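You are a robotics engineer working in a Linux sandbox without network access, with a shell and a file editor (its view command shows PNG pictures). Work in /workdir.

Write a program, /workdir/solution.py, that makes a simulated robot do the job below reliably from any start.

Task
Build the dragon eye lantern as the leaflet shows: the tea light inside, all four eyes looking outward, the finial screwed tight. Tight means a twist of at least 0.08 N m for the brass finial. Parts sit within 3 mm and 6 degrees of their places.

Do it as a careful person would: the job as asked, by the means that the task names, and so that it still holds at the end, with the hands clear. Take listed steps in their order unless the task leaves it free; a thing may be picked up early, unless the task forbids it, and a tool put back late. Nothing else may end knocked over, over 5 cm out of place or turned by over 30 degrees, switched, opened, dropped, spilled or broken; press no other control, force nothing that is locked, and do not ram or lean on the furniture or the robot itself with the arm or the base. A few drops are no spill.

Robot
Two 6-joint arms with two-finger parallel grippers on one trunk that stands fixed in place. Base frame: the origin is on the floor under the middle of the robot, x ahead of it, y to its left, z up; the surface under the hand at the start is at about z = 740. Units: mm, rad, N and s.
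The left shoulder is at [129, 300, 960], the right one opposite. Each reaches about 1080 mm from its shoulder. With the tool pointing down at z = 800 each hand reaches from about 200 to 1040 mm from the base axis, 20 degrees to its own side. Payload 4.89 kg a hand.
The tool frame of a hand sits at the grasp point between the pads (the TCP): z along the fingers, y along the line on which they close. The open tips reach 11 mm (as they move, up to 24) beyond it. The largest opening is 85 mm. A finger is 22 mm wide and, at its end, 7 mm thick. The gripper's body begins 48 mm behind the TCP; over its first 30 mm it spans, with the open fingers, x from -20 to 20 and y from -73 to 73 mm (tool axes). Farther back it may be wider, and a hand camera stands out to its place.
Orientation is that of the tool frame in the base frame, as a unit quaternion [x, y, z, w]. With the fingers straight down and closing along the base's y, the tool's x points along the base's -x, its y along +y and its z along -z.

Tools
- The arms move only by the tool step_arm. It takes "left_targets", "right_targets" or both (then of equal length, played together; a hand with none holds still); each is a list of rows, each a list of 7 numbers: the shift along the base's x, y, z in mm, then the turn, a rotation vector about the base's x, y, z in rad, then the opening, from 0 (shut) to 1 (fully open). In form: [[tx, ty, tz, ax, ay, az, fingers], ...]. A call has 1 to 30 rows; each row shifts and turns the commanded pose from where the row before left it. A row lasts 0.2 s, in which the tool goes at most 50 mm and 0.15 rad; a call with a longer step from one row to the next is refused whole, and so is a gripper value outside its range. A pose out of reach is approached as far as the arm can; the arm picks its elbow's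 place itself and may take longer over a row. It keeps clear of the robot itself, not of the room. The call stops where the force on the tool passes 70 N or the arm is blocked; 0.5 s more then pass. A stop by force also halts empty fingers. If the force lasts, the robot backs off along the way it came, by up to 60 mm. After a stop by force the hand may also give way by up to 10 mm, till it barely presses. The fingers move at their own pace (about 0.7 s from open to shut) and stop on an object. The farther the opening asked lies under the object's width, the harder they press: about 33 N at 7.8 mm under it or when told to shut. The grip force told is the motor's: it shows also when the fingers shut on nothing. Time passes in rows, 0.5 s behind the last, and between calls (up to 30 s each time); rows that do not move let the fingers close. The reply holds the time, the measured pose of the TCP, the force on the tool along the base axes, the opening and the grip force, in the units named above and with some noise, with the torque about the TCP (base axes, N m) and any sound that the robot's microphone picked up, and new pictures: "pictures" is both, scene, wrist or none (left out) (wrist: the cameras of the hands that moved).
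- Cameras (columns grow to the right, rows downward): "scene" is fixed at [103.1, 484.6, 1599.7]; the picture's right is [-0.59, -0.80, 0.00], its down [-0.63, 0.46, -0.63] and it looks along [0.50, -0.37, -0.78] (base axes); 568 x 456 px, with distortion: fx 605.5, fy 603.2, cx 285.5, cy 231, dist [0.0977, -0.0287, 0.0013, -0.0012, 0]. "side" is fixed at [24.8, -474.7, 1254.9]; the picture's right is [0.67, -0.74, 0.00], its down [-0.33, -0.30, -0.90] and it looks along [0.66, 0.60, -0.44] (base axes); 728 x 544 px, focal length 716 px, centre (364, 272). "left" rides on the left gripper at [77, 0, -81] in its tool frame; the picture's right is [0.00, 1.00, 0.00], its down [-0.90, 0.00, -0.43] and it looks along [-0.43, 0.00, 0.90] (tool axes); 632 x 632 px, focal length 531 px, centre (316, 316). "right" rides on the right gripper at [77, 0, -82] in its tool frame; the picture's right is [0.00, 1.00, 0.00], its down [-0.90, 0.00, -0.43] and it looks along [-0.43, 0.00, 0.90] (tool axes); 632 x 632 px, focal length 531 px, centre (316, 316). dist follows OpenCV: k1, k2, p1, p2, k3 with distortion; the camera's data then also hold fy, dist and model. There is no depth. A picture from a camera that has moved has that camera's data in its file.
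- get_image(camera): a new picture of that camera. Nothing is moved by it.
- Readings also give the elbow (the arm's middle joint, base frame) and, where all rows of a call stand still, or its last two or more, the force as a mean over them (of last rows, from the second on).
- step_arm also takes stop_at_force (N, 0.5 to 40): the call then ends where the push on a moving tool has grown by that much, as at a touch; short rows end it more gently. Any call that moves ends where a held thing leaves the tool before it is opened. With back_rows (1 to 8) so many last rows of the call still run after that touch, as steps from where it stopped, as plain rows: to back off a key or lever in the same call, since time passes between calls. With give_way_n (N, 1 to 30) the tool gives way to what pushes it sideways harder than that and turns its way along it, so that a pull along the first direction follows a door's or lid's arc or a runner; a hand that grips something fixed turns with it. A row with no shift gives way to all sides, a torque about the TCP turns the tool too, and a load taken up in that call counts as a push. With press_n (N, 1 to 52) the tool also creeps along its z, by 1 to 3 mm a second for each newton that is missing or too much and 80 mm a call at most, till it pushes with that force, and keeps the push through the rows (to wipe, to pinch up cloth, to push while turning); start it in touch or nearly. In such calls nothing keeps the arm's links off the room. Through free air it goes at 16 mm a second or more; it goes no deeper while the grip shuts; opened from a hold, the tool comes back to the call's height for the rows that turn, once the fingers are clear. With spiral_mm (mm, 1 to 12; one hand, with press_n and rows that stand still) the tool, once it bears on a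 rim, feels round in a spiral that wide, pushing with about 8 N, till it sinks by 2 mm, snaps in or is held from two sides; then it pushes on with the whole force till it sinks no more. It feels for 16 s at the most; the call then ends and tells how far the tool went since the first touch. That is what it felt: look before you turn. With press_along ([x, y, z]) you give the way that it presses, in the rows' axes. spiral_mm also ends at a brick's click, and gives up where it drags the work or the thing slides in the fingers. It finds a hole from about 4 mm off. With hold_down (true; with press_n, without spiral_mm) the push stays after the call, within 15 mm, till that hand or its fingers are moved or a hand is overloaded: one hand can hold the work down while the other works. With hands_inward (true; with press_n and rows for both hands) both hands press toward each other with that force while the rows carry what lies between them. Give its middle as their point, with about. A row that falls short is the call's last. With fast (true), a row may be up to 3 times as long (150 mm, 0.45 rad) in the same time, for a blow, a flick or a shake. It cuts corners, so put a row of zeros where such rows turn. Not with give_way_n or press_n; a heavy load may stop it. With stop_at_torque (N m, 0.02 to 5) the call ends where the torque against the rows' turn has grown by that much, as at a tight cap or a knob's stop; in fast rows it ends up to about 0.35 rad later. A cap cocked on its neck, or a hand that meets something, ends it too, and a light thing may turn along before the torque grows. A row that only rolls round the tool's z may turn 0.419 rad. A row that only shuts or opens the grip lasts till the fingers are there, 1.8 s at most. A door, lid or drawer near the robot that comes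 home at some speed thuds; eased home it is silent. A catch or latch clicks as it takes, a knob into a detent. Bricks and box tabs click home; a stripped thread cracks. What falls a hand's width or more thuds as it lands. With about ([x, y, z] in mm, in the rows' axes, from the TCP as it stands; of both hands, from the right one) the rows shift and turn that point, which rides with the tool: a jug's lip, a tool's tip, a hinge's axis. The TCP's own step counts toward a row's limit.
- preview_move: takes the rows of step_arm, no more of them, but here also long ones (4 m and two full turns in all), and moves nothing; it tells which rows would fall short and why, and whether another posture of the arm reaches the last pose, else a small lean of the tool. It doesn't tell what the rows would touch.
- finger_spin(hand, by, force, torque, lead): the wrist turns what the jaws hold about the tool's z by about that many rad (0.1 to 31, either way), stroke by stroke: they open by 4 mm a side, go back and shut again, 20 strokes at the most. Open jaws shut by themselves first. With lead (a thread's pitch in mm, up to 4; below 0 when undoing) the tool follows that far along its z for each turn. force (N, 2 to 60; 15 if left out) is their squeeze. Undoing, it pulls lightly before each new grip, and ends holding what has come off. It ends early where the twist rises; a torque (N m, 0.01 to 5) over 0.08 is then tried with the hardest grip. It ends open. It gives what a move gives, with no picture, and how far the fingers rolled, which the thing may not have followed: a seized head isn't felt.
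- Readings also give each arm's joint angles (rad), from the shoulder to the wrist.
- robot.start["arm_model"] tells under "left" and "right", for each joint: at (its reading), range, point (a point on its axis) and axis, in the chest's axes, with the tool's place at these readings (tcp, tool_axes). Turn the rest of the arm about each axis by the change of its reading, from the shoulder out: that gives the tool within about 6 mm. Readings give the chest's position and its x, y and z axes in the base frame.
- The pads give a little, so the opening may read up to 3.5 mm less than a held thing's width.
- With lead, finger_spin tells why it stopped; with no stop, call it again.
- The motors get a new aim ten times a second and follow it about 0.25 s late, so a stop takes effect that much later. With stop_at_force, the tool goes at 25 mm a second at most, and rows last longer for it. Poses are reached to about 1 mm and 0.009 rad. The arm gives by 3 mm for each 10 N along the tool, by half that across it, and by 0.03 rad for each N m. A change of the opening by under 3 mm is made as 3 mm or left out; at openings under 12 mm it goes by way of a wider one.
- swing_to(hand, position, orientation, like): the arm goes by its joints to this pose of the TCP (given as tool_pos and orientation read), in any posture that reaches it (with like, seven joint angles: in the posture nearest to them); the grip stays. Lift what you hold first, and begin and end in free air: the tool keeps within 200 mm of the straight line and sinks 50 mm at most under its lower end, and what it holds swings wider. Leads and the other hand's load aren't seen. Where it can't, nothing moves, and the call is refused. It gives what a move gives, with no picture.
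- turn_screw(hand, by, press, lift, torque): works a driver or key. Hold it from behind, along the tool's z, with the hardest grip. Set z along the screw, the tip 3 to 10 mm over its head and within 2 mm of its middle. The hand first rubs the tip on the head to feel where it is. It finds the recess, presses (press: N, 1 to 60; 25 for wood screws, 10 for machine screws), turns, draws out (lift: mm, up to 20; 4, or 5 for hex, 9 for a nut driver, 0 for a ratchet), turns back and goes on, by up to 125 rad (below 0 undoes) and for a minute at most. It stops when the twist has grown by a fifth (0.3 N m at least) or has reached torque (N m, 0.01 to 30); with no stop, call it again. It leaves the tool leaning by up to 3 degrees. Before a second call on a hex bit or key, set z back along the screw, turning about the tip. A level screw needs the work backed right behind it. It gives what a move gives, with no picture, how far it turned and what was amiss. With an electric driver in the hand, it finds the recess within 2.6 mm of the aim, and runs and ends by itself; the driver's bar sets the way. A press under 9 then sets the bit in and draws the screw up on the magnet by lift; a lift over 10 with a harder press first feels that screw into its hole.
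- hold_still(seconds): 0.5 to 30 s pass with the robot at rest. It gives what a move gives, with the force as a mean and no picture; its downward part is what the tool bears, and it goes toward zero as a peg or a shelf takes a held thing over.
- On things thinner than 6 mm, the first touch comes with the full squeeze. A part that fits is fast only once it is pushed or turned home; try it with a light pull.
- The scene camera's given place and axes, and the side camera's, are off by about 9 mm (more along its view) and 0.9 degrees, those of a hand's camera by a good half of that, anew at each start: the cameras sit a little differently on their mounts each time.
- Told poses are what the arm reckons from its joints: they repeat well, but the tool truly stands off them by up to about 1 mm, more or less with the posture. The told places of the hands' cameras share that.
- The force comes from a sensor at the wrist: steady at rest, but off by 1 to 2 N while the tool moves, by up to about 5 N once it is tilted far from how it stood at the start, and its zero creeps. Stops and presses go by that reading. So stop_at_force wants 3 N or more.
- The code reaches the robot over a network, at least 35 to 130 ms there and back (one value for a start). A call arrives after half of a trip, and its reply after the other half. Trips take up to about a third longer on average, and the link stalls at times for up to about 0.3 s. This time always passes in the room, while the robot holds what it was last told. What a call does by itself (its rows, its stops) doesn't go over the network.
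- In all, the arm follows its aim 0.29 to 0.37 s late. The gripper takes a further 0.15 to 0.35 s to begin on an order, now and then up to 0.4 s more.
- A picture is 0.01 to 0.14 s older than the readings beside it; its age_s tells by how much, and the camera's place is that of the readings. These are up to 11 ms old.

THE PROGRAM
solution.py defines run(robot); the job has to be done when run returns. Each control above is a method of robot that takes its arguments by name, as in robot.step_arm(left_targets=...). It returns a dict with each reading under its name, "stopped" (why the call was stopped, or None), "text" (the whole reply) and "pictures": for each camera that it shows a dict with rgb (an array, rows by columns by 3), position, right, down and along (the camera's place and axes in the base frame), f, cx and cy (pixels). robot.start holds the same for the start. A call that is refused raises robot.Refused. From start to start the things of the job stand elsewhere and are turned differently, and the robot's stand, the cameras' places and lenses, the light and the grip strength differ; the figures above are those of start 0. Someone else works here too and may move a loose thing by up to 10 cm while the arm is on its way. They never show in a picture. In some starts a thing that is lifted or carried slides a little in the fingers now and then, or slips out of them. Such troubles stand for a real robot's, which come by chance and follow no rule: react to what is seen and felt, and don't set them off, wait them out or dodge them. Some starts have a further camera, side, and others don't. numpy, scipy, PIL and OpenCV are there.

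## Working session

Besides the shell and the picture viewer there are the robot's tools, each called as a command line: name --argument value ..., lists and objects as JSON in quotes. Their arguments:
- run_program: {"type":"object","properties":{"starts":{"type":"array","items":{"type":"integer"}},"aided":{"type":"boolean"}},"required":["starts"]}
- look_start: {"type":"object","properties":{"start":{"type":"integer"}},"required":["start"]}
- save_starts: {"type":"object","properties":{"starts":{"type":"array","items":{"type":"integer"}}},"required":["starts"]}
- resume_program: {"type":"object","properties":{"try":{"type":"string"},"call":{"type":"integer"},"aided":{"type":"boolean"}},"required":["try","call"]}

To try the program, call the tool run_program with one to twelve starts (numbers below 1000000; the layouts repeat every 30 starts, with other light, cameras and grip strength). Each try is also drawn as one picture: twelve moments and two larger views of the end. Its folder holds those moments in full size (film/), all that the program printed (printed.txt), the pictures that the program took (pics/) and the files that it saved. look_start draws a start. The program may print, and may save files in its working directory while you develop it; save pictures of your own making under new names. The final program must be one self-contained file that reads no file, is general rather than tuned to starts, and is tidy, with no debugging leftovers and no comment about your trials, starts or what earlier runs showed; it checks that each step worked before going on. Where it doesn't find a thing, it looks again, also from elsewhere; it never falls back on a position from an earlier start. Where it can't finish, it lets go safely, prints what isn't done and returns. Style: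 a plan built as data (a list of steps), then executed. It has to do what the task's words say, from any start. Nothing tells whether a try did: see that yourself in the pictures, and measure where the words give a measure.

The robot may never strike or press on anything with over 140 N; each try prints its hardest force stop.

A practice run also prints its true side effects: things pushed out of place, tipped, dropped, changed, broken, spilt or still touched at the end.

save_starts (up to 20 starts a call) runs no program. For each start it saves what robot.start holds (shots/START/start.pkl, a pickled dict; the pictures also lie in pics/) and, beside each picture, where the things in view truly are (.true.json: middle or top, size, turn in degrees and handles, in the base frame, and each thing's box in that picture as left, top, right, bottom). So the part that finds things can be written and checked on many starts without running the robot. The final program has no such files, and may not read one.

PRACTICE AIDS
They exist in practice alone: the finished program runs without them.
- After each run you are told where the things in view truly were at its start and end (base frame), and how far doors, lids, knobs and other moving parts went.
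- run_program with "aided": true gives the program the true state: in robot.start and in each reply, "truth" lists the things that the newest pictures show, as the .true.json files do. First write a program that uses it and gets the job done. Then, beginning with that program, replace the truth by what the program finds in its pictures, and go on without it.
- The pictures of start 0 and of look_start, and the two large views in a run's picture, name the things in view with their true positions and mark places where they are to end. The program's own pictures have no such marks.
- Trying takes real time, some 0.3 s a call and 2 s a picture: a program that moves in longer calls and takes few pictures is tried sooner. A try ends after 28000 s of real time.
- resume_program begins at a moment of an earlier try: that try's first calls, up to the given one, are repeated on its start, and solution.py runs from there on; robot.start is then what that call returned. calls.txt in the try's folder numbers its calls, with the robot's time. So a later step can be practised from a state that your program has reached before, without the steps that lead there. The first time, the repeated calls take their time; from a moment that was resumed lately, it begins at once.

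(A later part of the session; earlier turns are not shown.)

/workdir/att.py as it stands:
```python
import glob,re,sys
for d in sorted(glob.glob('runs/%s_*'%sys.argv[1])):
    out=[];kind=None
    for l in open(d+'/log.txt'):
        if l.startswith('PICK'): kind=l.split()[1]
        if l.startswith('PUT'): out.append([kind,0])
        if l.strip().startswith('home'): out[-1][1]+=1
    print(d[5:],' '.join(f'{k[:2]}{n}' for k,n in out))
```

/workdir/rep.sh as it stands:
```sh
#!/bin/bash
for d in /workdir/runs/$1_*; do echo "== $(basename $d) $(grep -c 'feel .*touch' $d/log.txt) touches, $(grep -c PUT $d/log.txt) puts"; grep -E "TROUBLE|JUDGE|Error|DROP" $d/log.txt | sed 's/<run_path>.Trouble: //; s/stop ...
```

run_program --starts '[66,67,68,69,70,71,72,73,74,75,76,77]' --aided true

```text
start 66: the program ran to its end; ended at 857 s after 441 calls; force stops 0; side effects: none; picture: runs/038_start66/film.png
truly, at the start (base frame, mm): lantern base middle [554.0, 111.0, 754.0], turned 159.0 degrees; electric tea light middle [482.0, -194.0, 761.0], turned -114.0 degrees; grooved post middle [511.0, -45.0, 802.0], turned -85.0 degrees; eye pane middle [500.0, 279.0, 793.0], turned -67.0 degrees; grooved post middle [559.0, -41.0, 802.0], turned -85.0 degrees; eye pane middle [546.0, 299.0, 793.0], turned -67.0 degrees; grooved post middle [607.0, -36.0, 802.0], turned -85.0 degrees; eye pane middle [591.0, 319.0, 793.0], turned -67.0 degrees; grooved post middle [655.0, -32.0, 802.0], turned -85.0 degrees; eye pane middle [637.0, 339.0, 793.0], turned -67.0 degrees; lantern roof middle [621.0, -169.0, 772.0], turned 176.0 degrees; brass finial middle [498.0, 436.0, 755.0], turned 103.0 degrees; post holder middle [583.0, -38.0, 753.0],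 turned -85.0 degrees; pane holder middle [574.0, 311.0, 753.0], turned -67.0 degrees; leaflet middle [826.0, 90.0, 873.0], turned -95.0 degrees; spacer pillar middle [580.0, -365.0, 776.0], turned -90.0 degrees
truly, at the end (base frame, mm): lantern base middle [554.0, 111.0, 754.0], turned 159.0 degrees; grooved post middle [579.0, 57.0, 802.0], turned -111.0 degrees; eye pane middle [539.0, 68.0, 809.0], turned -21.0 degrees; grooved post middle [500.0, 87.0, 802.0], turned -110.0 degrees; grooved post middle [608.0, 136.0, 802.0], turned -111.0 degrees; eye pane middle [597.0, 95.0, 809.0], turned 69.0 degrees; grooved post middle [530.0, 166.0, 802.0], turned -111.0 degrees; eye pane middle [511.0, 128.0, 809.0], turned -111.0 degrees; lantern roof middle [555.0, 111.0, 877.0], turned 159.0 degrees; brass finial middle [555.0, 111.0, 914.0], turned 61.0 degrees; post holder middle [583.0, -38.0, 753.0], turned -85.0 degrees; leaflet middle [826.0, 90.0, 873.0], turned -95.0 degrees; pane holder middle [573.0, 311.0, 753.0], turned -67.0 degrees; thick washer middle [528.0, -494.0, 759.0], turned -90.0 degrees; thick washer middle [528.0, -448.0, 759.0], turned -90.0 degrees; nylon bush middle [528.0, -402.0, 761.0], turned -90.0 degrees
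The lantern is built; the finial took a twist of 0.20 N m.

start 67: the program ran to its end; ended at 900 s after 427 calls; force stops 0; side effects: none; picture: runs/038_start67/film.png
truly, at the start (base frame, mm): lantern base middle [650.0, 119.0, 754.0], turned -122.0 degrees; electric tea light middle [698.0, -86.0, 761.0], turned 126.0 degrees; grooved post middle [481.0, -31.0, 802.0], turned -95.0 degrees; eye pane middle [556.0, 320.0, 793.0], turned -78.0 degrees; grooved post middle [529.0, -35.0, 802.0], turned -95.0 degrees; eye pane middle [605.0, 331.0, 793.0], turned -78.0 degrees; grooved post middle [576.0, -39.0, 802.0], turned -95.0 degrees; eye pane middle [654.0, 341.0, 793.0], turned -78.0 degrees; grooved post middle [624.0, -43.0, 802.0], turned -95.0 degrees; eye pane middle [703.0, 352.0, 793.0], turned -78.0 degrees; lantern roof middle [638.0, -235.0, 772.0], turned -152.0 degrees; brass finial middle [504.0, 157.0, 755.0], turned -80.0 degrees; post holder middle [552.0, -37.0, 753.0], turned -95.0 degrees; pane holder middle [635.0, 337.0, 753.0], turned -78.0 degrees; spacer pillar middle [530.0, -365.0, 776.0], turned -90.0 degrees; nylon bush middle [478.0, -356.0, 761.0], turned -90.0 degrees
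truly, at the end (base frame, mm): lantern base middle [650.0, 119.0, 754.0], turned -123.0 degrees; grooved post middle [662.0, 60.0, 802.0], turned -124.0 degrees; eye pane middle [625.0, 80.0, 809.0], turned -33.0 degrees; grooved post middle [592.0, 107.0, 802.0], turned -123.0 degrees; lantern roof middle [651.0, 119.0, 877.0], turned -124.0 degrees; brass finial middle [651.0, 119.0, 914.0], turned -102.0 degrees; leaflet middle [879.0, 120.0, 873.0], turned -86.0 degrees; post holder middle [552.0, -37.0, 753.0], turned -95.0 degrees; thick washer middle [478.0, -494.0, 759.0], turned -90.0 degrees; thick washer middle [478.0, -448.0, 759.0], turned -90.0 degrees; nylon bush middle [478.0, -402.0, 761.0], turned -90.0 degrees; centring pin middle [530.0, -485.0, 768.0], turned -90.0 degrees; pane holder middle [635.0, 337.0, 753.0], turned -77.0 degrees; spacer pillar middle [530.0, -425.0, 776.0], turned -90.0 degrees; nylon bush middle [478.0, -356.0, 761.0], turned -90.0 degrees; spacer pillar middle [530.0, -365.0, 776.0], turned -90.0 degrees
Trouble: the finial is not where it should be.
The lantern is built; the finial took a twist of 0.21 N m.

start 68: the program ran to its end; ended at 756 s after 369 calls; force stops 0; side effects: none; picture: runs/038_start68/film.png
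truly, at the start (base frame, mm): lantern base middle [680.0, 147.0, 754.0], turned -73.0 degrees; electric tea light middle [518.0, 54.0, 761.0], turned -107.0 degrees; grooved post middle [589.0, 25.0, 802.0], turned -89.0 degrees; eye pane middle [502.0, 393.0, 793.0], turned -90.0 degrees; grooved post middle [637.0, 25.0, 802.0], turned -89.0 degrees; eye pane middle [552.0, 394.0, 793.0], turned -90.0 degrees; grooved post middle [685.0, 25.0, 802.0], turned -89.0 degrees; eye pane middle [602.0, 394.0, 793.0], turned -90.0 degrees; grooved post middle [733.0, 26.0, 802.0], turned -89.0 degrees; eye pane middle [652.0, 394.0, 793.0], turned -90.0 degrees; lantern roof middle [667.0, -139.0, 772.0], turned 180.0 degrees; brass finial middle [816.0, 274.0, 755.0], turned 110.0 degrees; post holder middle [661.0, 25.0, 753.0], turned -89.0 degrees; pane holder middle [583.0, 394.0, 753.0], turned -90.0 degrees; nylon bush middle [578.0, -306.0, 761.0], turned -90.0 degrees; spacer pillar middle [630.0, -315.0, 776.0], turned -90.0 degrees
truly, at the end (base frame, mm): lantern base middle [680.0, 147.0, 754.0], turned -73.0 degrees; grooved post middle [708.0, 199.0, 802.0], turned -73.0 degrees; grooved post middle [628.0, 175.0, 802.0], turned -73.0 degrees; eye pane middle [693.0, 103.0, 809.0], turned 17.0 degrees; grooved post middle [733.0, 119.0, 802.0], turned -73.0 degrees; eye pane middle [724.0, 159.0, 809.0], turned 107.0 degrees; grooved post middle [652.0, 94.0, 802.0], turned -73.0 degrees; eye pane middle [637.0, 133.0, 809.0], turned -74.0 degrees; lantern roof middle [681.0, 146.0, 876.0], turned -163.0 degrees; brass finial middle [681.0, 146.0, 914.0], turned 96.0 degrees; post holder middle [661.0, 25.0, 753.0], turned -89.0 degrees; leaflet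 middle [981.0, 124.0, 873.0], turned -87.0 degrees; pane holder middle [583.0, 394.0, 753.0], turned -90.0 degrees; thick washer middle [578.0, -444.0, 759.0], turned -90.0 degrees; thick washer middle [578.0, -398.0, 759.0], turned -90.0 degrees; bridge bar middle [525.0, -620.0, 744.0], turned -88.0 degrees
The lantern is built; the finial took a twist of 0.20 N m.

start 69: the program ran to its end; ended at 783 s after 374 calls; force stops 0; side effects: none; picture: runs/038_start69/film.png
truly, at the start (base frame, mm): lantern base middle [481.0, 170.0, 754.0], turned -66.0 degrees; electric tea light middle [452.0, 0.0, 761.0], turned -98.0 degrees; grooved post middle [528.0, 18.0, 802.0], turned -91.0 degrees; eye pane middle [503.0, 422.0, 793.0], turned -110.0 degrees; grooved post middle [576.0, 18.0, 802.0], turned -91.0 degrees; eye pane middle [550.0, 404.0, 793.0], turned -110.0 degrees; grooved post middle [624.0, 17.0, 802.0], turned -91.0 degrees; eye pane middle [596.0, 387.0, 793.0], turned -110.0 degrees; grooved post middle [672.0, 17.0, 802.0], turned -91.0 degrees; eye pane middle [643.0, 369.0, 793.0], turned -110.0 degrees; lantern roof middle [708.0, -144.0, 772.0], turned -33.0 degrees; brass finial middle [638.0, 255.0, 755.0], turned -45.0 degrees; post holder middle [600.0, 18.0, 753.0], turned -91.0 degrees; pane holder middle [578.0, 394.0, 753.0], turned -110.0 degrees; spacer pillar middle [530.0, -315.0, 776.0], turned -90.0 degrees; puppet eyeball middle [607.0, -330.0, 767.0], turned -90.0 degrees
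truly, at the end (base frame, mm): lantern base middle [481.0, 170.0, 754.0], turned -66.0 degrees; grooved post middle [425.0, 191.0, 802.0], turned -66.0 degrees; grooved post middle [536.0, 148.0, 802.0], turned -66.0 degrees; eye pane middle [499.0, 127.0, 809.0], turned 24.0 degrees; grooved post middle [459.0, 114.0, 802.0], turned -156.0 degrees; eye pane middle [439.0, 151.0, 809.0], turned -66.0 degrees; lantern roof middle [481.0, 169.0, 877.0], turned 25.0 degrees; brass finial middle [481.0, 169.0, 914.0], turned -70.0 degrees; post holder middle [600.0, 17.0, 753.0], turned -91.0 degrees; thick washer middle [478.0, -444.0, 759.0], turned -90.0 degrees; thick washer middle [478.0, -398.0, 759.0], turned -90.0 degrees; centring pin middle [530.0, -435.0, 768.0], turned -90.0 degrees; nylon bush middle [478.0, -352.0, 761.0], turned -90.0 degrees; spacer pillar middle [530.0, -375.0, 776.0], turned -90.0 degrees; pane holder middle [577.0, 394.0, 753.0], turned -110.0 degrees; bridge bar middle [425.0, -620.0, 744.0], turned -88.0 degrees
The lantern is built; the finial took a twist of 0.18 N m.

start 70: the program ran to its end; ended at 809 s after 389 calls; force stops 0; side effects: none; picture: runs/038_start70/film.png
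truly, at the start (base frame, mm): lantern base middle [613.0, 218.0, 754.0], turned -54.0 degrees; electric tea light middle [441.0, 83.0, 761.0], turned -114.0 degrees; grooved post middle [508.0, 86.0, 802.0], turned -93.0 degrees; eye pane middle [422.0, 399.0, 793.0], turned -82.0 degrees; grooved post middle [555.0, 84.0, 802.0], turned -93.0 degrees; eye pane middle [471.0, 406.0, 793.0], turned -82.0 degrees; grooved post middle [603.0, 81.0, 802.0], turned -93.0 degrees; eye pane middle [521.0, 413.0, 793.0], turned -82.0 degrees; grooved post middle [651.0, 79.0, 802.0], turned -93.0 degrees; eye pane middle [571.0, 420.0, 793.0], turned -82.0 degrees; lantern roof middle [588.0, -46.0, 772.0], turned 28.0 degrees; brass finial middle [460.0, 504.0, 755.0], turned -91.0 degrees; post holder middle [579.0, 83.0, 753.0], turned -93.0 degrees; leaflet middle [842.0, 116.0, 873.0], turned -81.0 degrees; pane holder middle [502.0, 411.0, 753.0], turned -82.0 degrees; spacer pillar middle [530.0, -265.0, 776.0], turned -90.0 degrees
truly, at the end (base frame, mm): lantern base middle [613.0, 219.0, 754.0], turned -56.0 degrees; grooved post middle [602.0, 160.0, 802.0], turned -146.0 degrees; grooved post middle [555.0, 230.0, 802.0], turned -56.0 degrees; eye pane middle [576.0, 192.0, 809.0], turned -56.0 degrees; grooved post middle [672.0, 207.0, 802.0], turned -56.0 degrees; eye pane middle [639.0, 181.0, 809.0], turned 34.0 degrees; lantern roof middle [613.0, 218.0, 877.0], turned 125.0 degrees; brass finial middle [613.0, 218.0, 914.0], turned 173.0 degrees; post holder middle [579.0, 83.0, 753.0], turned -93.0 degrees; leaflet middle [842.0, 116.0, 873.0], turned -81.0 degrees; thick washer middle [478.0, -394.0, 759.0], turned -90.0 degrees; bridge bar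 middle [425.0, -570.0, 744.0], turned -88.0 degrees; pane holder middle [502.0, 411.0, 753.0], turned -82.0 degrees; centring pin middle [530.0, -385.0, 768.0], turned -90.0 degrees; thick washer middle [478.0, -348.0, 759.0], turned -90.0 degrees; spacer pillar middle [530.0, -325.0, 776.0], turned -90.0 degrees
The lantern is built; the finial took a twist of 0.18 N m.

start 71: the program ran to its end; ended at 902 s after 455 calls; force stops 0; side effects: none; picture: runs/038_start71/film.png
truly, at the start (base frame, mm): lantern base middle [648.0, 247.0, 754.0], turned 131.0 degrees; electric tea light middle [518.0, -122.0, 761.0], turned -38.0 degrees; grooved post middle [581.0, 53.0, 802.0], turned -104.0 degrees; eye pane middle [481.0, 428.0, 793.0], turned -85.0 degrees; grooved post middle [627.0, 42.0, 802.0], turned -104.0 degrees; eye pane middle [531.0, 432.0, 793.0], turned -85.0 degrees; grooved post middle [674.0, 30.0, 802.0], turned -104.0 degrees; eye pane middle [581.0, 436.0, 793.0], turned -85.0 degrees; grooved post middle [721.0, 19.0, 802.0], turned -104.0 degrees; eye pane middle [631.0, 440.0, 793.0], turned -85.0 degrees; lantern roof middle [629.0, -102.0, 772.0], turned -80.0 degrees; brass finial middle [801.0, 197.0, 755.0], turned -110.0 degrees; post holder middle [651.0, 36.0, 753.0], turned -104.0 degrees; pane holder middle [561.0, 434.0, 753.0], turned -85.0 degrees; nylon bush middle [578.0, -256.0, 761.0], turned -90.0 degrees; spacer pillar middle [630.0, -265.0, 776.0], turned -90.0 degrees
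truly, at the end (base frame, mm): lantern base middle [649.0, 247.0, 754.0], turned 130.0 degrees; grooved post middle [644.0, 187.0, 802.0], turned -140.0 degrees; grooved post middle [589.0, 251.0, 802.0], turned -50.0 degrees; eye pane middle [614.0, 217.0, 809.0], turned -50.0 degrees; grooved post middle [708.0, 241.0, 802.0], turned -50.0 degrees; eye pane middle [678.0, 211.0, 809.0], turned 40.0 degrees; lantern roof middle [649.0, 246.0, 877.0], turned -50.0 degrees; brass finial middle [649.0, 246.0, 914.0], turned -135.0 degrees; pane holder middle [560.0, 434.0, 753.0], turned -85.0 degrees; post holder middle [651.0, 36.0, 753.0], turned -104.0 degrees; leaflet middle [958.0, 171.0, 873.0], turned -85.0 degrees; bridge bar middle [525.0, -570.0, 744.0], turned -88.0 degrees; thick washer middle [578.0, -394.0, 759.0], turned -90.0 degrees; thick washer middle [578.0, -348.0, 759.0], turned -90.0 degrees; centring pin middle [630.0, -385.0, 768.0], turned -90.0 degrees; nylon bush middle [578.0, -302.0, 761.0], turned -90.0 degrees
Trouble: the pane slipped out of the fingers.
The lantern is built; the finial took a twist of 0.18 N m.

start 72: the program ran to its end; ended at 910 s after 443 calls; force stops 0; side effects: none; picture: runs/038_start72/film.png
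truly, at the start (base frame, mm): lantern base middle [677.0, 143.0, 754.0], turned -2.0 degrees; electric tea light middle [584.0, -56.0, 761.0], turned 14.0 degrees; grooved post middle [667.0, 26.0, 802.0], turned -121.0 degrees; eye pane middle [611.0, 305.0, 793.0], turned -83.0 degrees; grooved post middle [708.0, 1.0, 802.0], turned -121.0 degrees; eye pane middle [661.0, 311.0, 793.0], turned -83.0 degrees; grooved post middle [749.0, -24.0, 802.0], turned -121.0 degrees; eye pane middle [711.0, 318.0, 793.0], turned -83.0 degrees; grooved post middle [790.0, -49.0, 802.0], turned -121.0 degrees; eye pane middle [760.0, 324.0, 793.0], turned -83.0 degrees; lantern roof middle [784.0, -193.0, 772.0], turned 161.0 degrees; brass finial middle [831.0, 339.0, 755.0], turned 158.0 degrees; post holder middle [729.0, -11.0, 753.0], turned -121.0 degrees; pane holder middle [691.0, 315.0, 753.0], turned -83.0 degrees; nylon bush middle [628.0, -356.0, 761.0], turned -90.0 degrees; spacer pillar middle [680.0, -365.0, 776.0], turned -90.0 degrees
truly, at the end (base frame, mm): lantern base middle [677.0, 143.0, 754.0], turned -4.0 degrees; grooved post middle [722.0, 182.0, 802.0], turned -94.0 degrees; eye pane middle [674.0, 97.0, 809.0], turned -4.0 degrees; grooved post middle [638.0, 187.0, 802.0], turned -94.0 degrees; grooved post middle [716.0, 98.0, 802.0], turned -94.0 degrees; eye pane middle [631.0, 146.0, 809.0], turned -94.0 degrees; grooved post middle [632.0, 103.0, 802.0], turned -94.0 degrees; lantern roof middle [677.0, 142.0, 876.0], turned 176.0 degrees; brass finial middle [677.0, 142.0, 914.0], turned 130.0 degrees; post holder middle [729.0, -11.0, 753.0], turned -121.0 degrees; pane holder middle [691.0, 315.0, 753.0], turned -83.0 degrees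; leaflet middle [1017.0, 134.0, 873.0], turned -106.0 degrees; thick washer middle [628.0, -494.0, 759.0], turned -90.0 degrees; thick washer middle [628.0, -448.0, 759.0], turned -90.0 degrees; nylon bush middle [628.0, -402.0, 761.0], turned -90.0 degrees
The lantern is built; the finial took a twist of 0.19 N m.

start 73: the program ran to its end; ended at 465 s after 253 calls; force stops 0; side effects: none; picture: runs/038_start73/film.png
truly, at the start (base frame, mm): lantern base middle [596.0, 119.0, 754.0], turned -84.0 degrees; electric tea light middle [572.0, -167.0, 761.0], turned 74.0 degrees; grooved post middle [581.0, -28.0, 802.0], turned -94.0 degrees; eye pane middle [557.0, 354.0, 793.0], turned -101.0 degrees; grooved post middle [629.0, -32.0, 802.0], turned -94.0 degrees; eye pane middle [607.0, 344.0, 793.0], turned -101.0 degrees; grooved post middle [677.0, -35.0, 802.0], turned -94.0 degrees; eye pane middle [656.0, 335.0, 793.0], turned -101.0 degrees; grooved post middle [725.0, -39.0, 802.0], turned -94.0 degrees; eye pane middle [705.0, 325.0, 793.0], turned -101.0 degrees; lantern roof middle [810.0, -167.0, 772.0], turned -1.0 degrees; brass finial middle [712.0, 197.0, 755.0], turned 105.0 degrees; pane holder middle [637.0, 338.0, 753.0], turned -101.0 degrees; post holder middle [653.0, -34.0, 753.0], turned -94.0 degrees; spacer pillar middle [630.0, -365.0, 776.0], turned -90.0 degrees; nylon bush middle [578.0, -356.0, 761.0], turned -90.0 degrees
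truly, at the end (base frame, mm): lantern base middle [596.0, 119.0, 754.0], turned -84.0 degrees; electric tea light middle [595.0, 119.0, 773.0], turned 74.0 degrees; grooved post middle [633.0, 165.0, 802.0], turned -85.0 degrees; eye pane middle [591.0, 164.0, 809.0], turned -174.0 degrees; grooved post middle [550.0, 156.0, 802.0], turned -85.0 degrees; eye pane middle [600.0, 73.0, 809.0], turned 6.0 degrees; grooved post middle [642.0, 81.0, 802.0], turned -84.0 degrees; eye pane middle [641.0, 122.0, 809.0], turned 96.0 degrees; grooved post middle [558.0, 73.0, 802.0], turned -84.0 degrees; eye pane middle [550.0, 113.0, 809.0], turned -84.0 degrees; lantern roof middle [810.0, -167.0, 772.0], turned -1.0 degrees; brass finial middle [712.0, 197.0, 755.0], turned 105.0 degrees; post holder middle [653.0, -34.0, 753.0], turned -94.0 degrees; pane holder middle [636.0, 338.0, 753.0], turned -101.0 degrees; leaflet middle [879.0, 194.0, 873.0], turned -94.0 degrees; thick washer middle [578.0, -494.0, 759.0], turned -90.0 degrees
Trouble: the roof cannot be taken where it lies.
Trouble: the roof cannot be taken where it lies.
Trouble: the roof cannot be taken where it lies.
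Trouble: the roof cannot be taken where it lies.
Trouble: the roof cannot be taken where it lies.
Trouble: the roof cannot be taken where it lies.
Trouble: the roof cannot be taken where it lies.
Trouble: the roof cannot be taken where it lies.
Not done: roof, finial

start 74: the program ran to its end; ended at 821 s after 409 calls; force stops 0; side effects: none; picture: runs/038_start74/film.png
truly, at the start (base frame, mm): lantern base middle [644.0, 214.0, 754.0], turned -177.0 degrees; electric tea light middle [503.0, 225.0, 761.0], turned 38.0 degrees; grooved post middle [534.0, 66.0, 802.0], turned -96.0 degrees; eye pane middle [473.0, 397.0, 793.0], turned -65.0 degrees; grooved post middle [582.0, 61.0, 802.0], turned -96.0 degrees; eye pane middle [518.0, 418.0, 793.0], turned -65.0 degrees; grooved post middle [630.0, 56.0, 802.0], turned -96.0 degrees; eye pane middle [563.0, 439.0, 793.0], turned -65.0 degrees; grooved post middle [677.0, 51.0, 802.0], turned -96.0 degrees; eye pane middle [608.0, 461.0, 793.0], turned -65.0 degrees; lantern roof middle [523.0, -109.0, 772.0], turned 56.0 degrees; brass finial middle [461.0, 298.0, 755.0], turned -49.0 degrees; post holder middle [606.0, 59.0, 753.0], turned -96.0 degrees; pane holder middle [546.0, 431.0, 753.0], turned -65.0 degrees; spacer pillar middle [530.0, -265.0, 776.0], turned -90.0 degrees; nylon bush middle [478.0, -256.0, 761.0], turned -90.0 degrees
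truly, at the end (base frame, mm): lantern base middle [644.0, 214.0, 754.0], turned -177.0 degrees; grooved post middle [683.0, 258.0, 802.0], turned -87.0 degrees; eye pane middle [647.0, 168.0, 809.0], turned 3.0 degrees; grooved post middle [688.0, 174.0, 802.0], turned -87.0 degrees; grooved post middle [604.0, 170.0, 802.0], turned -87.0 degrees; eye pane middle [690.0, 216.0, 809.0], turned 93.0 degrees; lantern roof middle [644.0, 214.0, 876.0], turned 93.0 degrees; brass finial middle [644.0, 214.0, 914.0], turned -99.0 degrees; leaflet middle [858.0, 295.0, 873.0], turned -99.0 degrees; post holder middle [606.0, 59.0, 753.0], turned -96.0 degrees; thick washer middle [478.0, -394.0, 759.0], turned -90.0 degrees; bridge bar middle [425.0, -570.0, 744.0], turned -88.0 degrees; centring pin middle [530.0, -385.0, 768.0], turned -90.0 degrees; pane holder middle [545.0, 431.0, 753.0], turned -65.0 degrees; thick washer middle [478.0, -348.0, 759.0], turned -90.0 degrees; spacer pillar middle [530.0, -325.0, 776.0], turned -90.0 degrees
The lantern is built; the finial took a twist of 0.18 N m.

start 75: the program ran to its end; ended at 863 s after 409 calls; force stops 0; side effects: none; picture: runs/038_start75/film.png
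truly, at the start (base frame, mm): lantern base middle [577.0, 102.0, 754.0], turned 69.0 degrees; electric tea light middle [469.0, -158.0, 761.0], turned 133.0 degrees; grooved post middle [457.0, -77.0, 802.0], turned -70.0 degrees; eye pane middle [578.0, 314.0, 793.0], turned -79.0 degrees; grooved post middle [502.0, -60.0, 802.0], turned -70.0 degrees; eye pane middle [627.0, 323.0, 793.0], turned -79.0 degrees; grooved post middle [547.0, -43.0, 802.0], turned -70.0 degrees; eye pane middle [676.0, 332.0, 793.0], turned -79.0 degrees; grooved post middle [592.0, -27.0, 802.0], turned -70.0 degrees; eye pane middle [726.0, 342.0, 793.0], turned -79.0 degrees; lantern roof middle [664.0, -195.0, 772.0], turned 94.0 degrees; brass finial middle [463.0, 248.0, 755.0], turned -2.0 degrees; post holder middle [525.0, -52.0, 753.0], turned -70.0 degrees; spacer pillar middle [580.0, -365.0, 776.0], turned -90.0 degrees; nylon bush middle [528.0, -356.0, 761.0], turned -90.0 degrees; pane holder middle [657.0, 329.0, 753.0], turned -79.0 degrees
truly, at the end (base frame, mm): lantern base middle [577.0, 101.0, 754.0], turned 64.0 degrees; grooved post middle [521.0, 82.0, 802.0], turned -116.0 degrees; eye pane middle [557.0, 60.0, 809.0], turned -26.0 degrees; grooved post middle [633.0, 120.0, 802.0], turned -116.0 degrees; grooved post middle [557.0, 157.0, 802.0], turned -116.0 degrees; eye pane middle [618.0, 81.0, 809.0], turned 64.0 degrees; grooved post middle [596.0, 45.0, 802.0], turned -26.0 degrees; eye pane middle [536.0, 121.0, 809.0], turned -116.0 degrees; lantern roof middle [577.0, 101.0, 877.0], turned 64.0 degrees; brass finial middle [577.0, 101.0, 914.0], turned -23.0 degrees; post holder middle [525.0, -52.0, 753.0], turned -70.0 degrees; thick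 washer middle [528.0, -494.0, 759.0], turned -90.0 degrees; thick washer middle [528.0, -448.0, 759.0], turned -90.0 degrees; pane holder middle [656.0, 328.0, 753.0], turned -79.0 degrees; nylon bush middle [528.0, -402.0, 761.0], turned -90.0 degrees; centring pin middle [580.0, -485.0, 768.0], turned -90.0 degrees
The lantern is built; the finial took a twist of 0.21 N m.

start 76: the program ran to its end; ended at 947 s after 449 calls; force stops 0; side effects: none; picture: runs/038_start76/film.png
truly, at the start (base frame, mm): lantern base middle [568.0, 141.0, 754.0], turned -5.0 degrees; electric tea light middle [401.0, 38.0, 761.0], turned -49.0 degrees; grooved post middle [528.0, -31.0, 802.0], turned -69.0 degrees; eye pane middle [458.0, 380.0, 793.0], turned -104.0 degrees; grooved post middle [573.0, -13.0, 802.0], turned -69.0 degrees; eye pane middle [506.0, 368.0, 793.0], turned -104.0 degrees; grooved post middle [618.0, 4.0, 802.0], turned -69.0 degrees; eye pane middle [555.0, 356.0, 793.0], turned -104.0 degrees; grooved post middle [662.0, 22.0, 802.0], turned -69.0 degrees; eye pane middle [603.0, 344.0, 793.0], turned -104.0 degrees; lantern roof middle [516.0, -178.0, 772.0], turned 11.0 degrees; brass finial middle [441.0, 116.0, 755.0], turned -23.0 degrees; post holder middle [595.0, -5.0, 753.0], turned -69.0 degrees; pane holder middle [536.0, 361.0, 753.0], turned -104.0 degrees; spacer pillar middle [530.0, -315.0, 776.0], turned -90.0 degrees; leaflet middle [864.0, 251.0, 873.0], turned -84.0 degrees
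truly, at the end (base frame, mm): lantern base middle [567.0, 140.0, 754.0], turned -5.0 degrees; grooved post middle [613.0, 178.0, 802.0], turned -96.0 degrees; grooved post middle [530.0, 186.0, 802.0], turned -96.0 degrees; eye pane middle [563.0, 95.0, 809.0], turned -5.0 degrees; grooved post middle [605.0, 95.0, 802.0], turned -96.0 degrees; eye pane middle [613.0, 135.0, 809.0], turned 85.0 degrees; grooved post middle [522.0, 103.0, 802.0], turned -6.0 degrees; eye pane middle [522.0, 145.0, 809.0], turned -95.0 degrees; lantern roof middle [567.0, 140.0, 876.0], turned 84.0 degrees; brass finial middle [567.0, 140.0, 914.0], turned -43.0 degrees; post holder middle [595.0, -5.0, 753.0], turned -69.0 degrees; thick washer middle [478.0, -444.0, 759.0], turned -90.0 degrees; thick washer middle [478.0, -398.0, 759.0], turned -90.0 degrees; centring pin middle [530.0, -435.0, 768.0], turned -90.0 degrees; pane holder middle [535.0, 360.0, 753.0], turned -104.0 degrees; leaflet middle [864.0, 251.0, 873.0], turned -84.0 degrees
The lantern is built; the finial took a twist of 0.18 N m.

start 77: the program ran to its end; ended at 851 s after 458 calls; force stops 0; side effects: none; picture: runs/038_start77/film.png
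truly, at the start (base frame, mm): lantern base middle [652.0, 129.0, 754.0], turned -63.0 degrees; electric tea light middle [636.0, -108.0, 761.0], turned 131.0 degrees; grooved post middle [513.0, -18.0, 802.0], turned -88.0 degrees; eye pane middle [531.0, 312.0, 793.0], turned -63.0 degrees; grooved post middle [561.0, -17.0, 802.0], turned -88.0 degrees; eye pane middle [575.0, 335.0, 793.0], turned -63.0 degrees; grooved post middle [609.0, -15.0, 802.0], turned -88.0 degrees; eye pane middle [620.0, 358.0, 793.0], turned -63.0 degrees; grooved post middle [657.0, -14.0, 802.0], turned -88.0 degrees; eye pane middle [664.0, 380.0, 793.0], turned -63.0 degrees; lantern roof middle [633.0, -228.0, 772.0], turned -113.0 degrees; brass finial middle [755.0, 350.0, 755.0], turned 86.0 degrees; pane holder middle [602.0, 349.0, 753.0], turned -63.0 degrees; post holder middle [585.0, -16.0, 753.0], turned -88.0 degrees; leaflet middle [889.0, 82.0, 873.0], turned -78.0 degrees
truly, at the end (base frame, mm): lantern base middle [652.0, 129.0, 754.0], turned -63.0 degrees; eye pane middle [672.0, 88.0, 809.0], turned 27.0 degrees; grooved post middle [595.0, 147.0, 802.0], turned -63.0 degrees; eye pane middle [611.0, 108.0, 809.0], turned -63.0 degrees; grooved post middle [708.0, 111.0, 802.0], turned -64.0 degrees; grooved post middle [634.0, 72.0, 802.0], turned -153.0 degrees; lantern roof middle [652.0, 129.0, 876.0], turned -63.0 degrees; brass finial middle [652.0, 129.0, 914.0], turned 97.0 degrees; leaflet middle [889.0, 82.0, 873.0], turned -78.0 degrees; post holder middle [585.0, -16.0, 753.0], turned -88.0 degrees; pane holder middle [602.0, 349.0, 753.0], turned -63.0 degrees; thick washer middle [528.0, -494.0, 759.0], turned -90.0 degrees; thick washer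 middle [528.0, -448.0, 759.0], turned -90.0 degrees; nylon bush middle [528.0, -402.0, 761.0], turned -90.0 degrees; centring pin middle [580.0, -485.0, 768.0], turned -90.0 degrees; spacer pillar middle [580.0, -425.0, 776.0], turned -90.0 degrees
The lantern is built; the finial took a twist of 0.22 N m.
```

```bash
cd /workdir; ./rep.sh 038 | cut -c1-200; python att.py 038
```

```text
== 038_start66 17 touches, 11 puts
      1 JUDGE light 1.1/0/0, post 0.9/-0/0, post 0.3/1/0, post 0.9/-0/0, post 0.8/0/0, pane 1.9/0/0, pane 2.1/0/0, pane 1.7/0/0, pane 2.1/0/0, roof 1.1/0/0, inial 1.4/0/0 cpu=140
== 038_start67 14 touches, 11 puts
      1 TROUBLE the finial is not where it should be n0 e0.00 t0.00 c0.00 unseen
      1 JUDGE light 0.5/0/0, post 1.0/-1/0, post 0.4/0/0, post 1.4/0/0, post 0.4/0/0, pane 2.1/0/0, pane 1.9/0/0, pane 2.7/0/0, pane 1.3/-1/0, roof 1.1/-1/0, inial 1.4/0/0 cpu=150
== 038_start68 11 touches, 11 puts
      1 JUDGE light 0.5/-0/0, post 0.5/0/0, post 0.5/0/0, post 0.6/0/0, post 0.6/0/0, pane 1.7/0/0, pane 1.7/0/0, pane 2.0/0/0, pane 1.3/-1/0, roof 1.5/-0/0, inial 1.7/0/0 cpu=136
== 038_start69 10 touches, 11 puts
      1 JUDGE light 1.1/0/0, post 0.5/0/0, post 0.6/0/0, post 0.8/0/0, post 0.9/0/0, pane 1.2/0/0, pane 1.6/0/0, pane 2.6/0/0, pane 1.9/0/0, roof 1.1/1/0, inial 1.4/-0/0 cpu=151
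== 038_start70 11 touches, 11 puts
      1 JUDGE light 1.5/0/0, post 0.5/0/0, post 0.8/0/0, post 0.5/0/0, post 1.0/0/0, pane 1.4/0/0, pane 1.6/0/0, pane 2.3/0/0, pane 1.8/0/0, roof 1.1/1/0, inial 1.4/-0/0 cpu=135
== 038_start71 11 touches, 11 puts
      1 TROUBLE the pane slipped out of the fingers n173 e0.75 t0.74 c0.86
      1 JUDGE light 1.1/0/0, post 1.2/-0/0, post 0.8/0/0, post 1.4/0/0, post 0.8/0/0, pane 1.9/0/0, pane 1.2/1/0, pane 1.9/0/0, pane 2.2/0/0, roof 1.1/0/0, inial 1.4/-0/0 cpu=113
== 038_start72 12 touches, 11 puts
      1 JUDGE light 0.5/-0/0, post 0.2/0/0, post 0.8/0/0, post 0.2/0/0, post 1.0/0/0, pane 1.9/0/0, pane 0.9/0/0, pane 1.9/0/0, pane 2.1/0/0, roof 1.1/0/0, inial 1.4/0/0 cpu=132
== 038_start73 9 touches, 9 puts
      8 TROUBLE the roof cannot be taken where it lies n188 e0.91 t0.89 c0.89
      1 JUDGE light 1.1/0/0, post 0.4/-1/0, post 0.4/-1/0, post 0.6/0/0, post 0.6/0/0, pane 1.1/0/0, pane 2.1/0/0, pane 1.9/0/0, pane 2.4/0/0, roof 372.2/-7/0, inial 211.0/-0/0 cpu=94
== 038_start74 11 touches, 11 puts
      1 JUDGE light 0.5/0/0, post 0.8/0/0, post 0.8/0/0, post 0.3/0/0, post 0.3/0/0, pane 2.0/0/0, pane 1.9/0/0, pane 1.9/0/0, pane 1.9/0/0, roof 0.5/0/0, inial 1.0/-0/0 cpu=152
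== 038_start75 11 touches, 11 puts
      1 JUDGE light 1.1/0/0, post 0.4/0/0, post 0.4/0/0, post 0.7/0/0, post 0.4/0/0, pane 1.4/0/0, pane 1.4/0/0, pane 1.4/0/0, pane 1.4/0/0, roof 0.5/-0/0, inial 1.0/-0/0 cpu=173
== 038_start76 16 touches, 11 puts
      1 JUDGE light 1.5/0/0, post 0.5/-1/0, post 1.3/-1/0, post 0.5/-1/0, post 1.3/-1/0, pane 2.3/-1/0, pane 1.0/0/0, pane 2.3/0/0, pane 1.5/0/0, roof 0.5/-1/0, inial 1.0/-0/0 cpu=180
== 038_start77 13 touches, 11 puts
      1 JUDGE light 1.1/-0/0, post 0.6/0/0, post 0.6/0/0, post 0.6/-1/0, post 0.6/0/0, pane 1.6/0/0, pane 1.8/0/0, pane 1.8/0/0, pane 1.6/0/0, roof 0.5/0/0, inial 1.0/-0/0 cpu=146
038_start66 te1 po4 po1 po1 po4 pa1 pa1 pa1 pa1 ro1 fi1
038_start67 te1 po1 po4 po1 po1 pa1 pa1 pa1 pa1 ro1 fi1
038_start68 te1 po1 po1 po1 po1 pa1 pa1 pa1 pa1 ro1 fi1
038_start69 te1 po1 po1 po1 po1 pa1 pa1 pa1 pa1 ro1 fi1
038_start70 te1 po1 po1 po1 po1 pa1 pa1 pa1 pa1 ro1 fi1
038_start71 te1 po1 po1 po1 po1 pa1 pa1 pa1 pa1 ro1 fi1
038_start72 te1 po1 po1 po1 po1 pa1 pa1 pa1 pa1 ro1 fi1
038_start73 te1 po1 po1 po1 po1 pa1 pa1 pa1 pa1
038_start74 te1 po1 po1 po1 po1 pa1 pa1 pa1 pa1 ro1 fi1
038_start75 te1 po1 po1 po1 po1 pa1 pa1 pa1 pa1 ro1 fi1
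038_start76 te3 po3 po2 po1 po1 pa1 pa1 pa1 pa1 ro1 fi1
038_start77 te1 po2 po1 po1 po2 pa1 pa1 pa1 pa1 ro1 fi1
```

```bash
cd /workdir && ls && wc -l src/*.py && cat src/e_bench.py
```

```text
att.py
build.sh
colours.pkl
dev_hooks.py
devfit.py
devlib.py
e1.py
ed.py
explore1.py
explore2.py
explore3.py
explore4.py
explore5.py
explore6.py
lg.sh
m_base.py
m_hand.py
m_post.py
m_rest.py
m_roof.py
mont.py
off.py
pics
rep.sh
runs
s1.txt
s2.txt
shots
sim.py
solution.py
src
src_024
src_027
src_031
src_033
src_035
start0
summ.py
summ2.py
t.py
t2.py
t_a.py
t_b.py
t_fin.py
t_find.py
t_host.py
t_load.py
t_reach.py
t_search.py
tmp.py
tomont.py
v
x_drop.py
x_light.py
x_move.py
x_res.py
x_screw.py
x_spin.py
x_undo.py
zoom.py
  226 src/a_geometry.py
  218 src/b_parts.py
  298 src/c_vision.py
  143 src/d_hand.py
  215 src/e_bench.py
  512 src/f_job.py
 1612 total


# ---------------------------------------------------------------- what is known about the table

CELLS = grid(range(350, 950, 10), range(-400, 640, 10), (TABLE,))
PLACES = grid(range(380, 1100, 98), range(-380, 640, 98), (0,))
LEVEL = (3, 3, 0.4, 0, 0, 0.04)
SEATED = (1.2, 1.2, 0.8, 0.03, 0.03, 0.02)
LOOSE = (3, 3, 2, 0.05, 0.05, 0.05)
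RISES = {PANE: (0, 6, 12, 20, 30), ROOF: (0, 4, 8), FINIAL: (0, 2.5, 5, 7.5)}


class Bench:
    """The things on the table, the wall at its left, and which cells are bare (-1) or under something unknown (1)."""

    def __init__(self):
        self.things = []
        self.clutter = np.zeros(len(CELLS), int)
        self.wall = 720.0

    def add(self, kind):
        """A thing that is still to be found, with the parts that it carries."""
        thing = Thing(kind, shift(600, 150, TABLE))
        self.things += [thing] + [Thing(kind.carries, thing.pose @ slot, thing, slot) for slot in kind.slots]
        thing.lost = True
        return thing

    def first(self, kind):
        return next(thing for thing in self.things if thing.kind is kind)

    def riders(self, host):
        return [thing for thing in self.things if thing.host is host]

    def others(self, *apart):
        """The things whose places are known, apart from these."""
        return [thing for thing in self.things
                if thing not in apart and not thing.lost and not (thing.host and thing.host.lost)]

    def whole(self, thing):
        """The shape of a thing together with what sits in it."""
        return joined([(t.shape, inverse(thing.pose) @ t.pose) for t in [thing] + self.riders(thing)])

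    def move(self, thing, pose):
        change = pose @ inverse(thing.pose)
        for moved in [thing] + self.riders(thing):
            moved.pose = change @ moved.pose

    def fit(self, thing, views):
        """Fits a thing to the views from where it is believed to be, and corrects that if it suits."""
        if thing.host:
            fit = self.fit_seated(thing, views, thing.host, thing.seat)
        elif lean_of(thing.pose) < 1e-6:
            fit = self.fit_standing(thing, views)
        else:
            fit = best_fit(views, thing.shape, [thing.pose], LOOSE, self.others(thing))
        if fit.good:
            self.move(thing, fit.pose)
        return fit

    def fit_standing(self, thing, views):
        """Fits a thing that stands on the table; where that is not convincing, it may have been shifted a little."""
        start, riders = at_height(thing.pose, TABLE), self.riders(thing)
        fit = best_fit(views, thing.shape, [start], LEVEL, self.others(thing))
        if fit.good and fit.support > 0.7:
            return fit
        whole, others = self.whole(thing), self.others(thing, *riders)
        if riders and not fit.good:
            fit = best_fit(views, whole, [start], LEVEL, others)
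        if fit.seen:
            nearby = search(views, whole, [start @ spin(turn) for turn in (0, 0.2, -0.2)], [0 * Z], others)
            shifted = best_fit(views, whole, [pose for _, pose in nearby[:3]], LEVEL, others)
            if shifted.good and shifted.support > max(fit.support + 0.12, 0.6):
                return shifted
        return fit

    def fit_seated(self, part, views, host, seat):
        """Fits a part in a seat, where it may lean, be shifted or stand too high."""
        leans = (0, -PANE_LEAN, -2 * PANE_LEAN) if host.kind is PANE_HOLDER else (0,)
        rises = RISES.get(part.kind, (0,)) if host.kind is BASE else (0,)
        starts = [host.pose @ seat @ tilt(lean) @ shift(z=rise) for lean in leans for rise in rises]
        if host.kind is PANE_HOLDER:
            offset = views[0].foot_offset(starts[0], [])
            slides = (0, 6, -6, 12, -12, 18, -18) if part.lost else (offset * (abs(offset) < 6),)
            starts = [start @ shift(x=slide) for slide in slides for start in starts]
        if part.kind is POST and part.lost:
            starts += [starts[0] @ turn @ shift(y=1.2, z=1) @ tilt(0.17) @ inverse(turn) for turn in ROUND[::3]]
        return best_fit(views, part.shape, starts, SEATED, self.others(part))

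    def candidates(self, thing, views, places, tumbled=False):
        """Scores and poses at which the thing may be, by its colours."""
        rests = thing.kind.rests(thing.kind.tilts + thing.kind.leans if tumbled else UPRIGHT)
        if self.riders(thing):
            rests = [rest @ like for rest in rests for like in thing.kind.likes]
        return search(views, self.whole(thing), rests, places, self.others(thing), tumbled)

    def vacant(self, host, seats):
        taken = [thing.seat for thing in self.riders(host)]
        return [seat for seat in seats if not any(seat is other for other in taken)]

    def spot_seated(self, part, views, berths, bar):
        """Searches the views for a lost part in the berths, each a host and a seat; if astray, it counts as loose."""
        fits = [(self.fit_seated(part, views, host, seat), host, seat) for host, seat in berths]
        for fit, host, seat in sorted(fits, key=lambda found: -found[0].merit)[:1]:
            if fit.good and fit.merit > bar:
                part.pose, part.host, part.seat, part.lost = fit.pose, host, seat, False
                if part.astray:
                    part.host = part.seat = None
        return not part.lost

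    def hovers(self, thing, pose, room):
        """Whether a thing at this pose keeps this much room from the table and from all other things."""
        return (lowest(thing.shape, pose) > TABLE + room
                and all(gap(thing.shape, pose, other.shape, other.pose, room) >= room for other in self.others(thing)))

    def landed(self, thing, pose):
        while self.hovers(thing, pose, 1):
            pose = shift(z=-2) @ pose
        return pose

    def guesses(self, thing, views, places, tumbled):
        """Sets of poses at which a lost thing may be: upright, below its last pose, on its side, or on something."""
        def likely(height, lying):
            return [pose for score, pose in self.candidates(thing, views, places + height * Z, lying) if score > 0.3]

        yield likely(0, False)[:4], LEVEL
        if tumbled:
            asides = grid((0, -8, 8), (0, -8, 8), (0,))
            yield [self.landed(thing, shift(*aside) @ thing.pose) for aside in asides], LOOSE
            poses, centre = likely(0, True), thing.shape.points.mean(0)
            yield poses, LOOSE
            rests = thing.kind.rests(thing.kind.tilts)
            yield [shift(*apply(pose - rest, centre)[:2]) @ rest for pose in poses[:1] for rest in rests], LOOSE
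            for height in SILL, (SILL + EAVES) / 2, EAVES:
                yield likely(height, True), LOOSE

    def spot(self, thing, views, places, bar=0.0, tumbled=False):
        """Searches the views for a lost thing near the places; the merit of its fit has to reach the bar."""
        best, wide = Fit(thing.pose), FAR[1:] if thing.kind is LEAFLET else WIDE
        for starts, slack in self.guesses(thing, views, places, tumbled):
            if starts:
                fit = best_fit(views, self.whole(thing), starts, np.multiply(slack, 2), self.others(thing), wide=wide)
                rests = lowest(thing.shape, fit.pose) > TABLE - 4 and not self.hovers(thing, fit.pose, 6)
                if fit.good and fit.merit > best.merit + 0.08 and rests:
                    best = fit
            if best.edges > 0.8:
                break
        if best.good and best.merit > bar:
            self.move(thing, best.pose)
            thing.lost = False
            for each in [thing] + self.riders(thing):
                self.fit(each, views)
        return not thing.lost

    def note_clutter(self, views):
        for view in views:
            seen = np.flatnonzero(view.shows(CELLS, []))
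            x, y = view.project(CELLS[seen]).astype(int).T
            bare = cv2.morphologyEx(view.colours[BARE].astype(np.uint8), cv2.MORPH_CLOSE, np.ones((9, 9), np.uint8))
            self.clutter[seen] = np.where(view.open_pixels(self.others())[y, x], np.where(bare[y, x], -1, 1),
                                          np.minimum(self.clutter[seen], 0))

    def note_wall(self, views):
        """The wall stands just beyond the table's left edge, which is the first long line that the views show there."""
        for y in range(560, 712, 2):
            line, contrasts = grid(range(420, 900, 10), (y,), (TABLE,)), []
            for view in views:
                points = line[view.shows(line, [])]
                pixels = view.project(points)
                if len(points):
                    contrasts += list(view.find_edges(pixels, unit(view.project(points + Y) - pixels), 2)[1])
            if len(contrasts) <= 12 or np.percentile(contrasts, 40) > 14:
                break
        self.wall = y + 8

    def free_spots(self, part):
        """A few places on the bare table with the most room for a part, far from each other."""
        def apart(cells, point):
            return np.linalg.norm(cells[:, :2] - point[:2], axis=1)

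        taken = [CELLS[self.clutter != -1]] + [apply(t.pose, t.shape.wire[::4]) for t in self.others(part)]
        taken += [CELLS[apart(CELLS, t.middle) < t.shape.radius + 60] for t in self.things if t.lost]
        x, y, _ = CELLS.T
        cells = CELLS[(x > 370 + part.shape.radius) & (apart(CELLS, (130, 300)) < 680)
                      & (y > -180) & (y < self.wall - 130)]
        room = KDTree(np.concatenate(taken)[:, :2]).query(cells[:, :2])[0] - apart(part.shape.points, (0, 0)).max()
        spots = []
        while len(spots) < 4 and room.max() > 10:
            spots.append(cells[np.argmax(np.minimum(room, 90) - apart(cells, (550, 250)) / 20)] * (1, 1, 0))
            room[apart(cells, spots[-1]) < 90] = 0
        return spots

    def room(self, hand, tool, opening, part, held=None):
        """The least distance of the hand, its wrist and a part held in it from everything else."""
        joints, shape = hand.wrist(tool[:3, 3], tool[:3, 2])[1], hand_shape(round(opening))
        leftmost = max(joints[:, 1].max() + JOINT_RADIUS, apply(tool, shape.points)[:, 1].max())
        room = min(25, joints[:, 2].min() - JOINT_RADIUS - TABLE, self.wall - leftmost)
        for thing in self.others(part):
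            from_joints = thing.shape.distance(apply(inverse(thing.pose), joints), JOINT_RADIUS + 25) - JOINT_RADIUS
            room = min(gap(shape, tool, thing.shape, thing.pose, room), from_joints)
            if held is not None:
                room = gap(part.shape, tool @ held, thing.shape, thing.pose, room)
            if room < 0:
                break
        return room

    def strain(self, hand, tool, opening, part):
        """How awkward a pose of the hand is; infinite where it is out of reach or too tight."""
        if tool[2, 2] > -0.5 or abs(tool[2, 1]) > 0.75 or not all(hand.reaches(shift(z=z) @ tool) for z in (0, 130)):
            return np.inf
        room = self.room(hand, tool, opening, part)
        if room < 1:
            return np.inf
        unknown = np.concatenate([CELLS[self.clutter == 1] + height * Z for height in (8, 30, 55)])
        unknown = max(hand_shape(round(opening)).distance(apply(inverse(tool), unknown), 25), 0)
        return 12 / (room + 1) + 6 / (unknown + 1) + 0.3 * abs(hand.roll(tool)) + 5 * abs(tool[2, 1])
```

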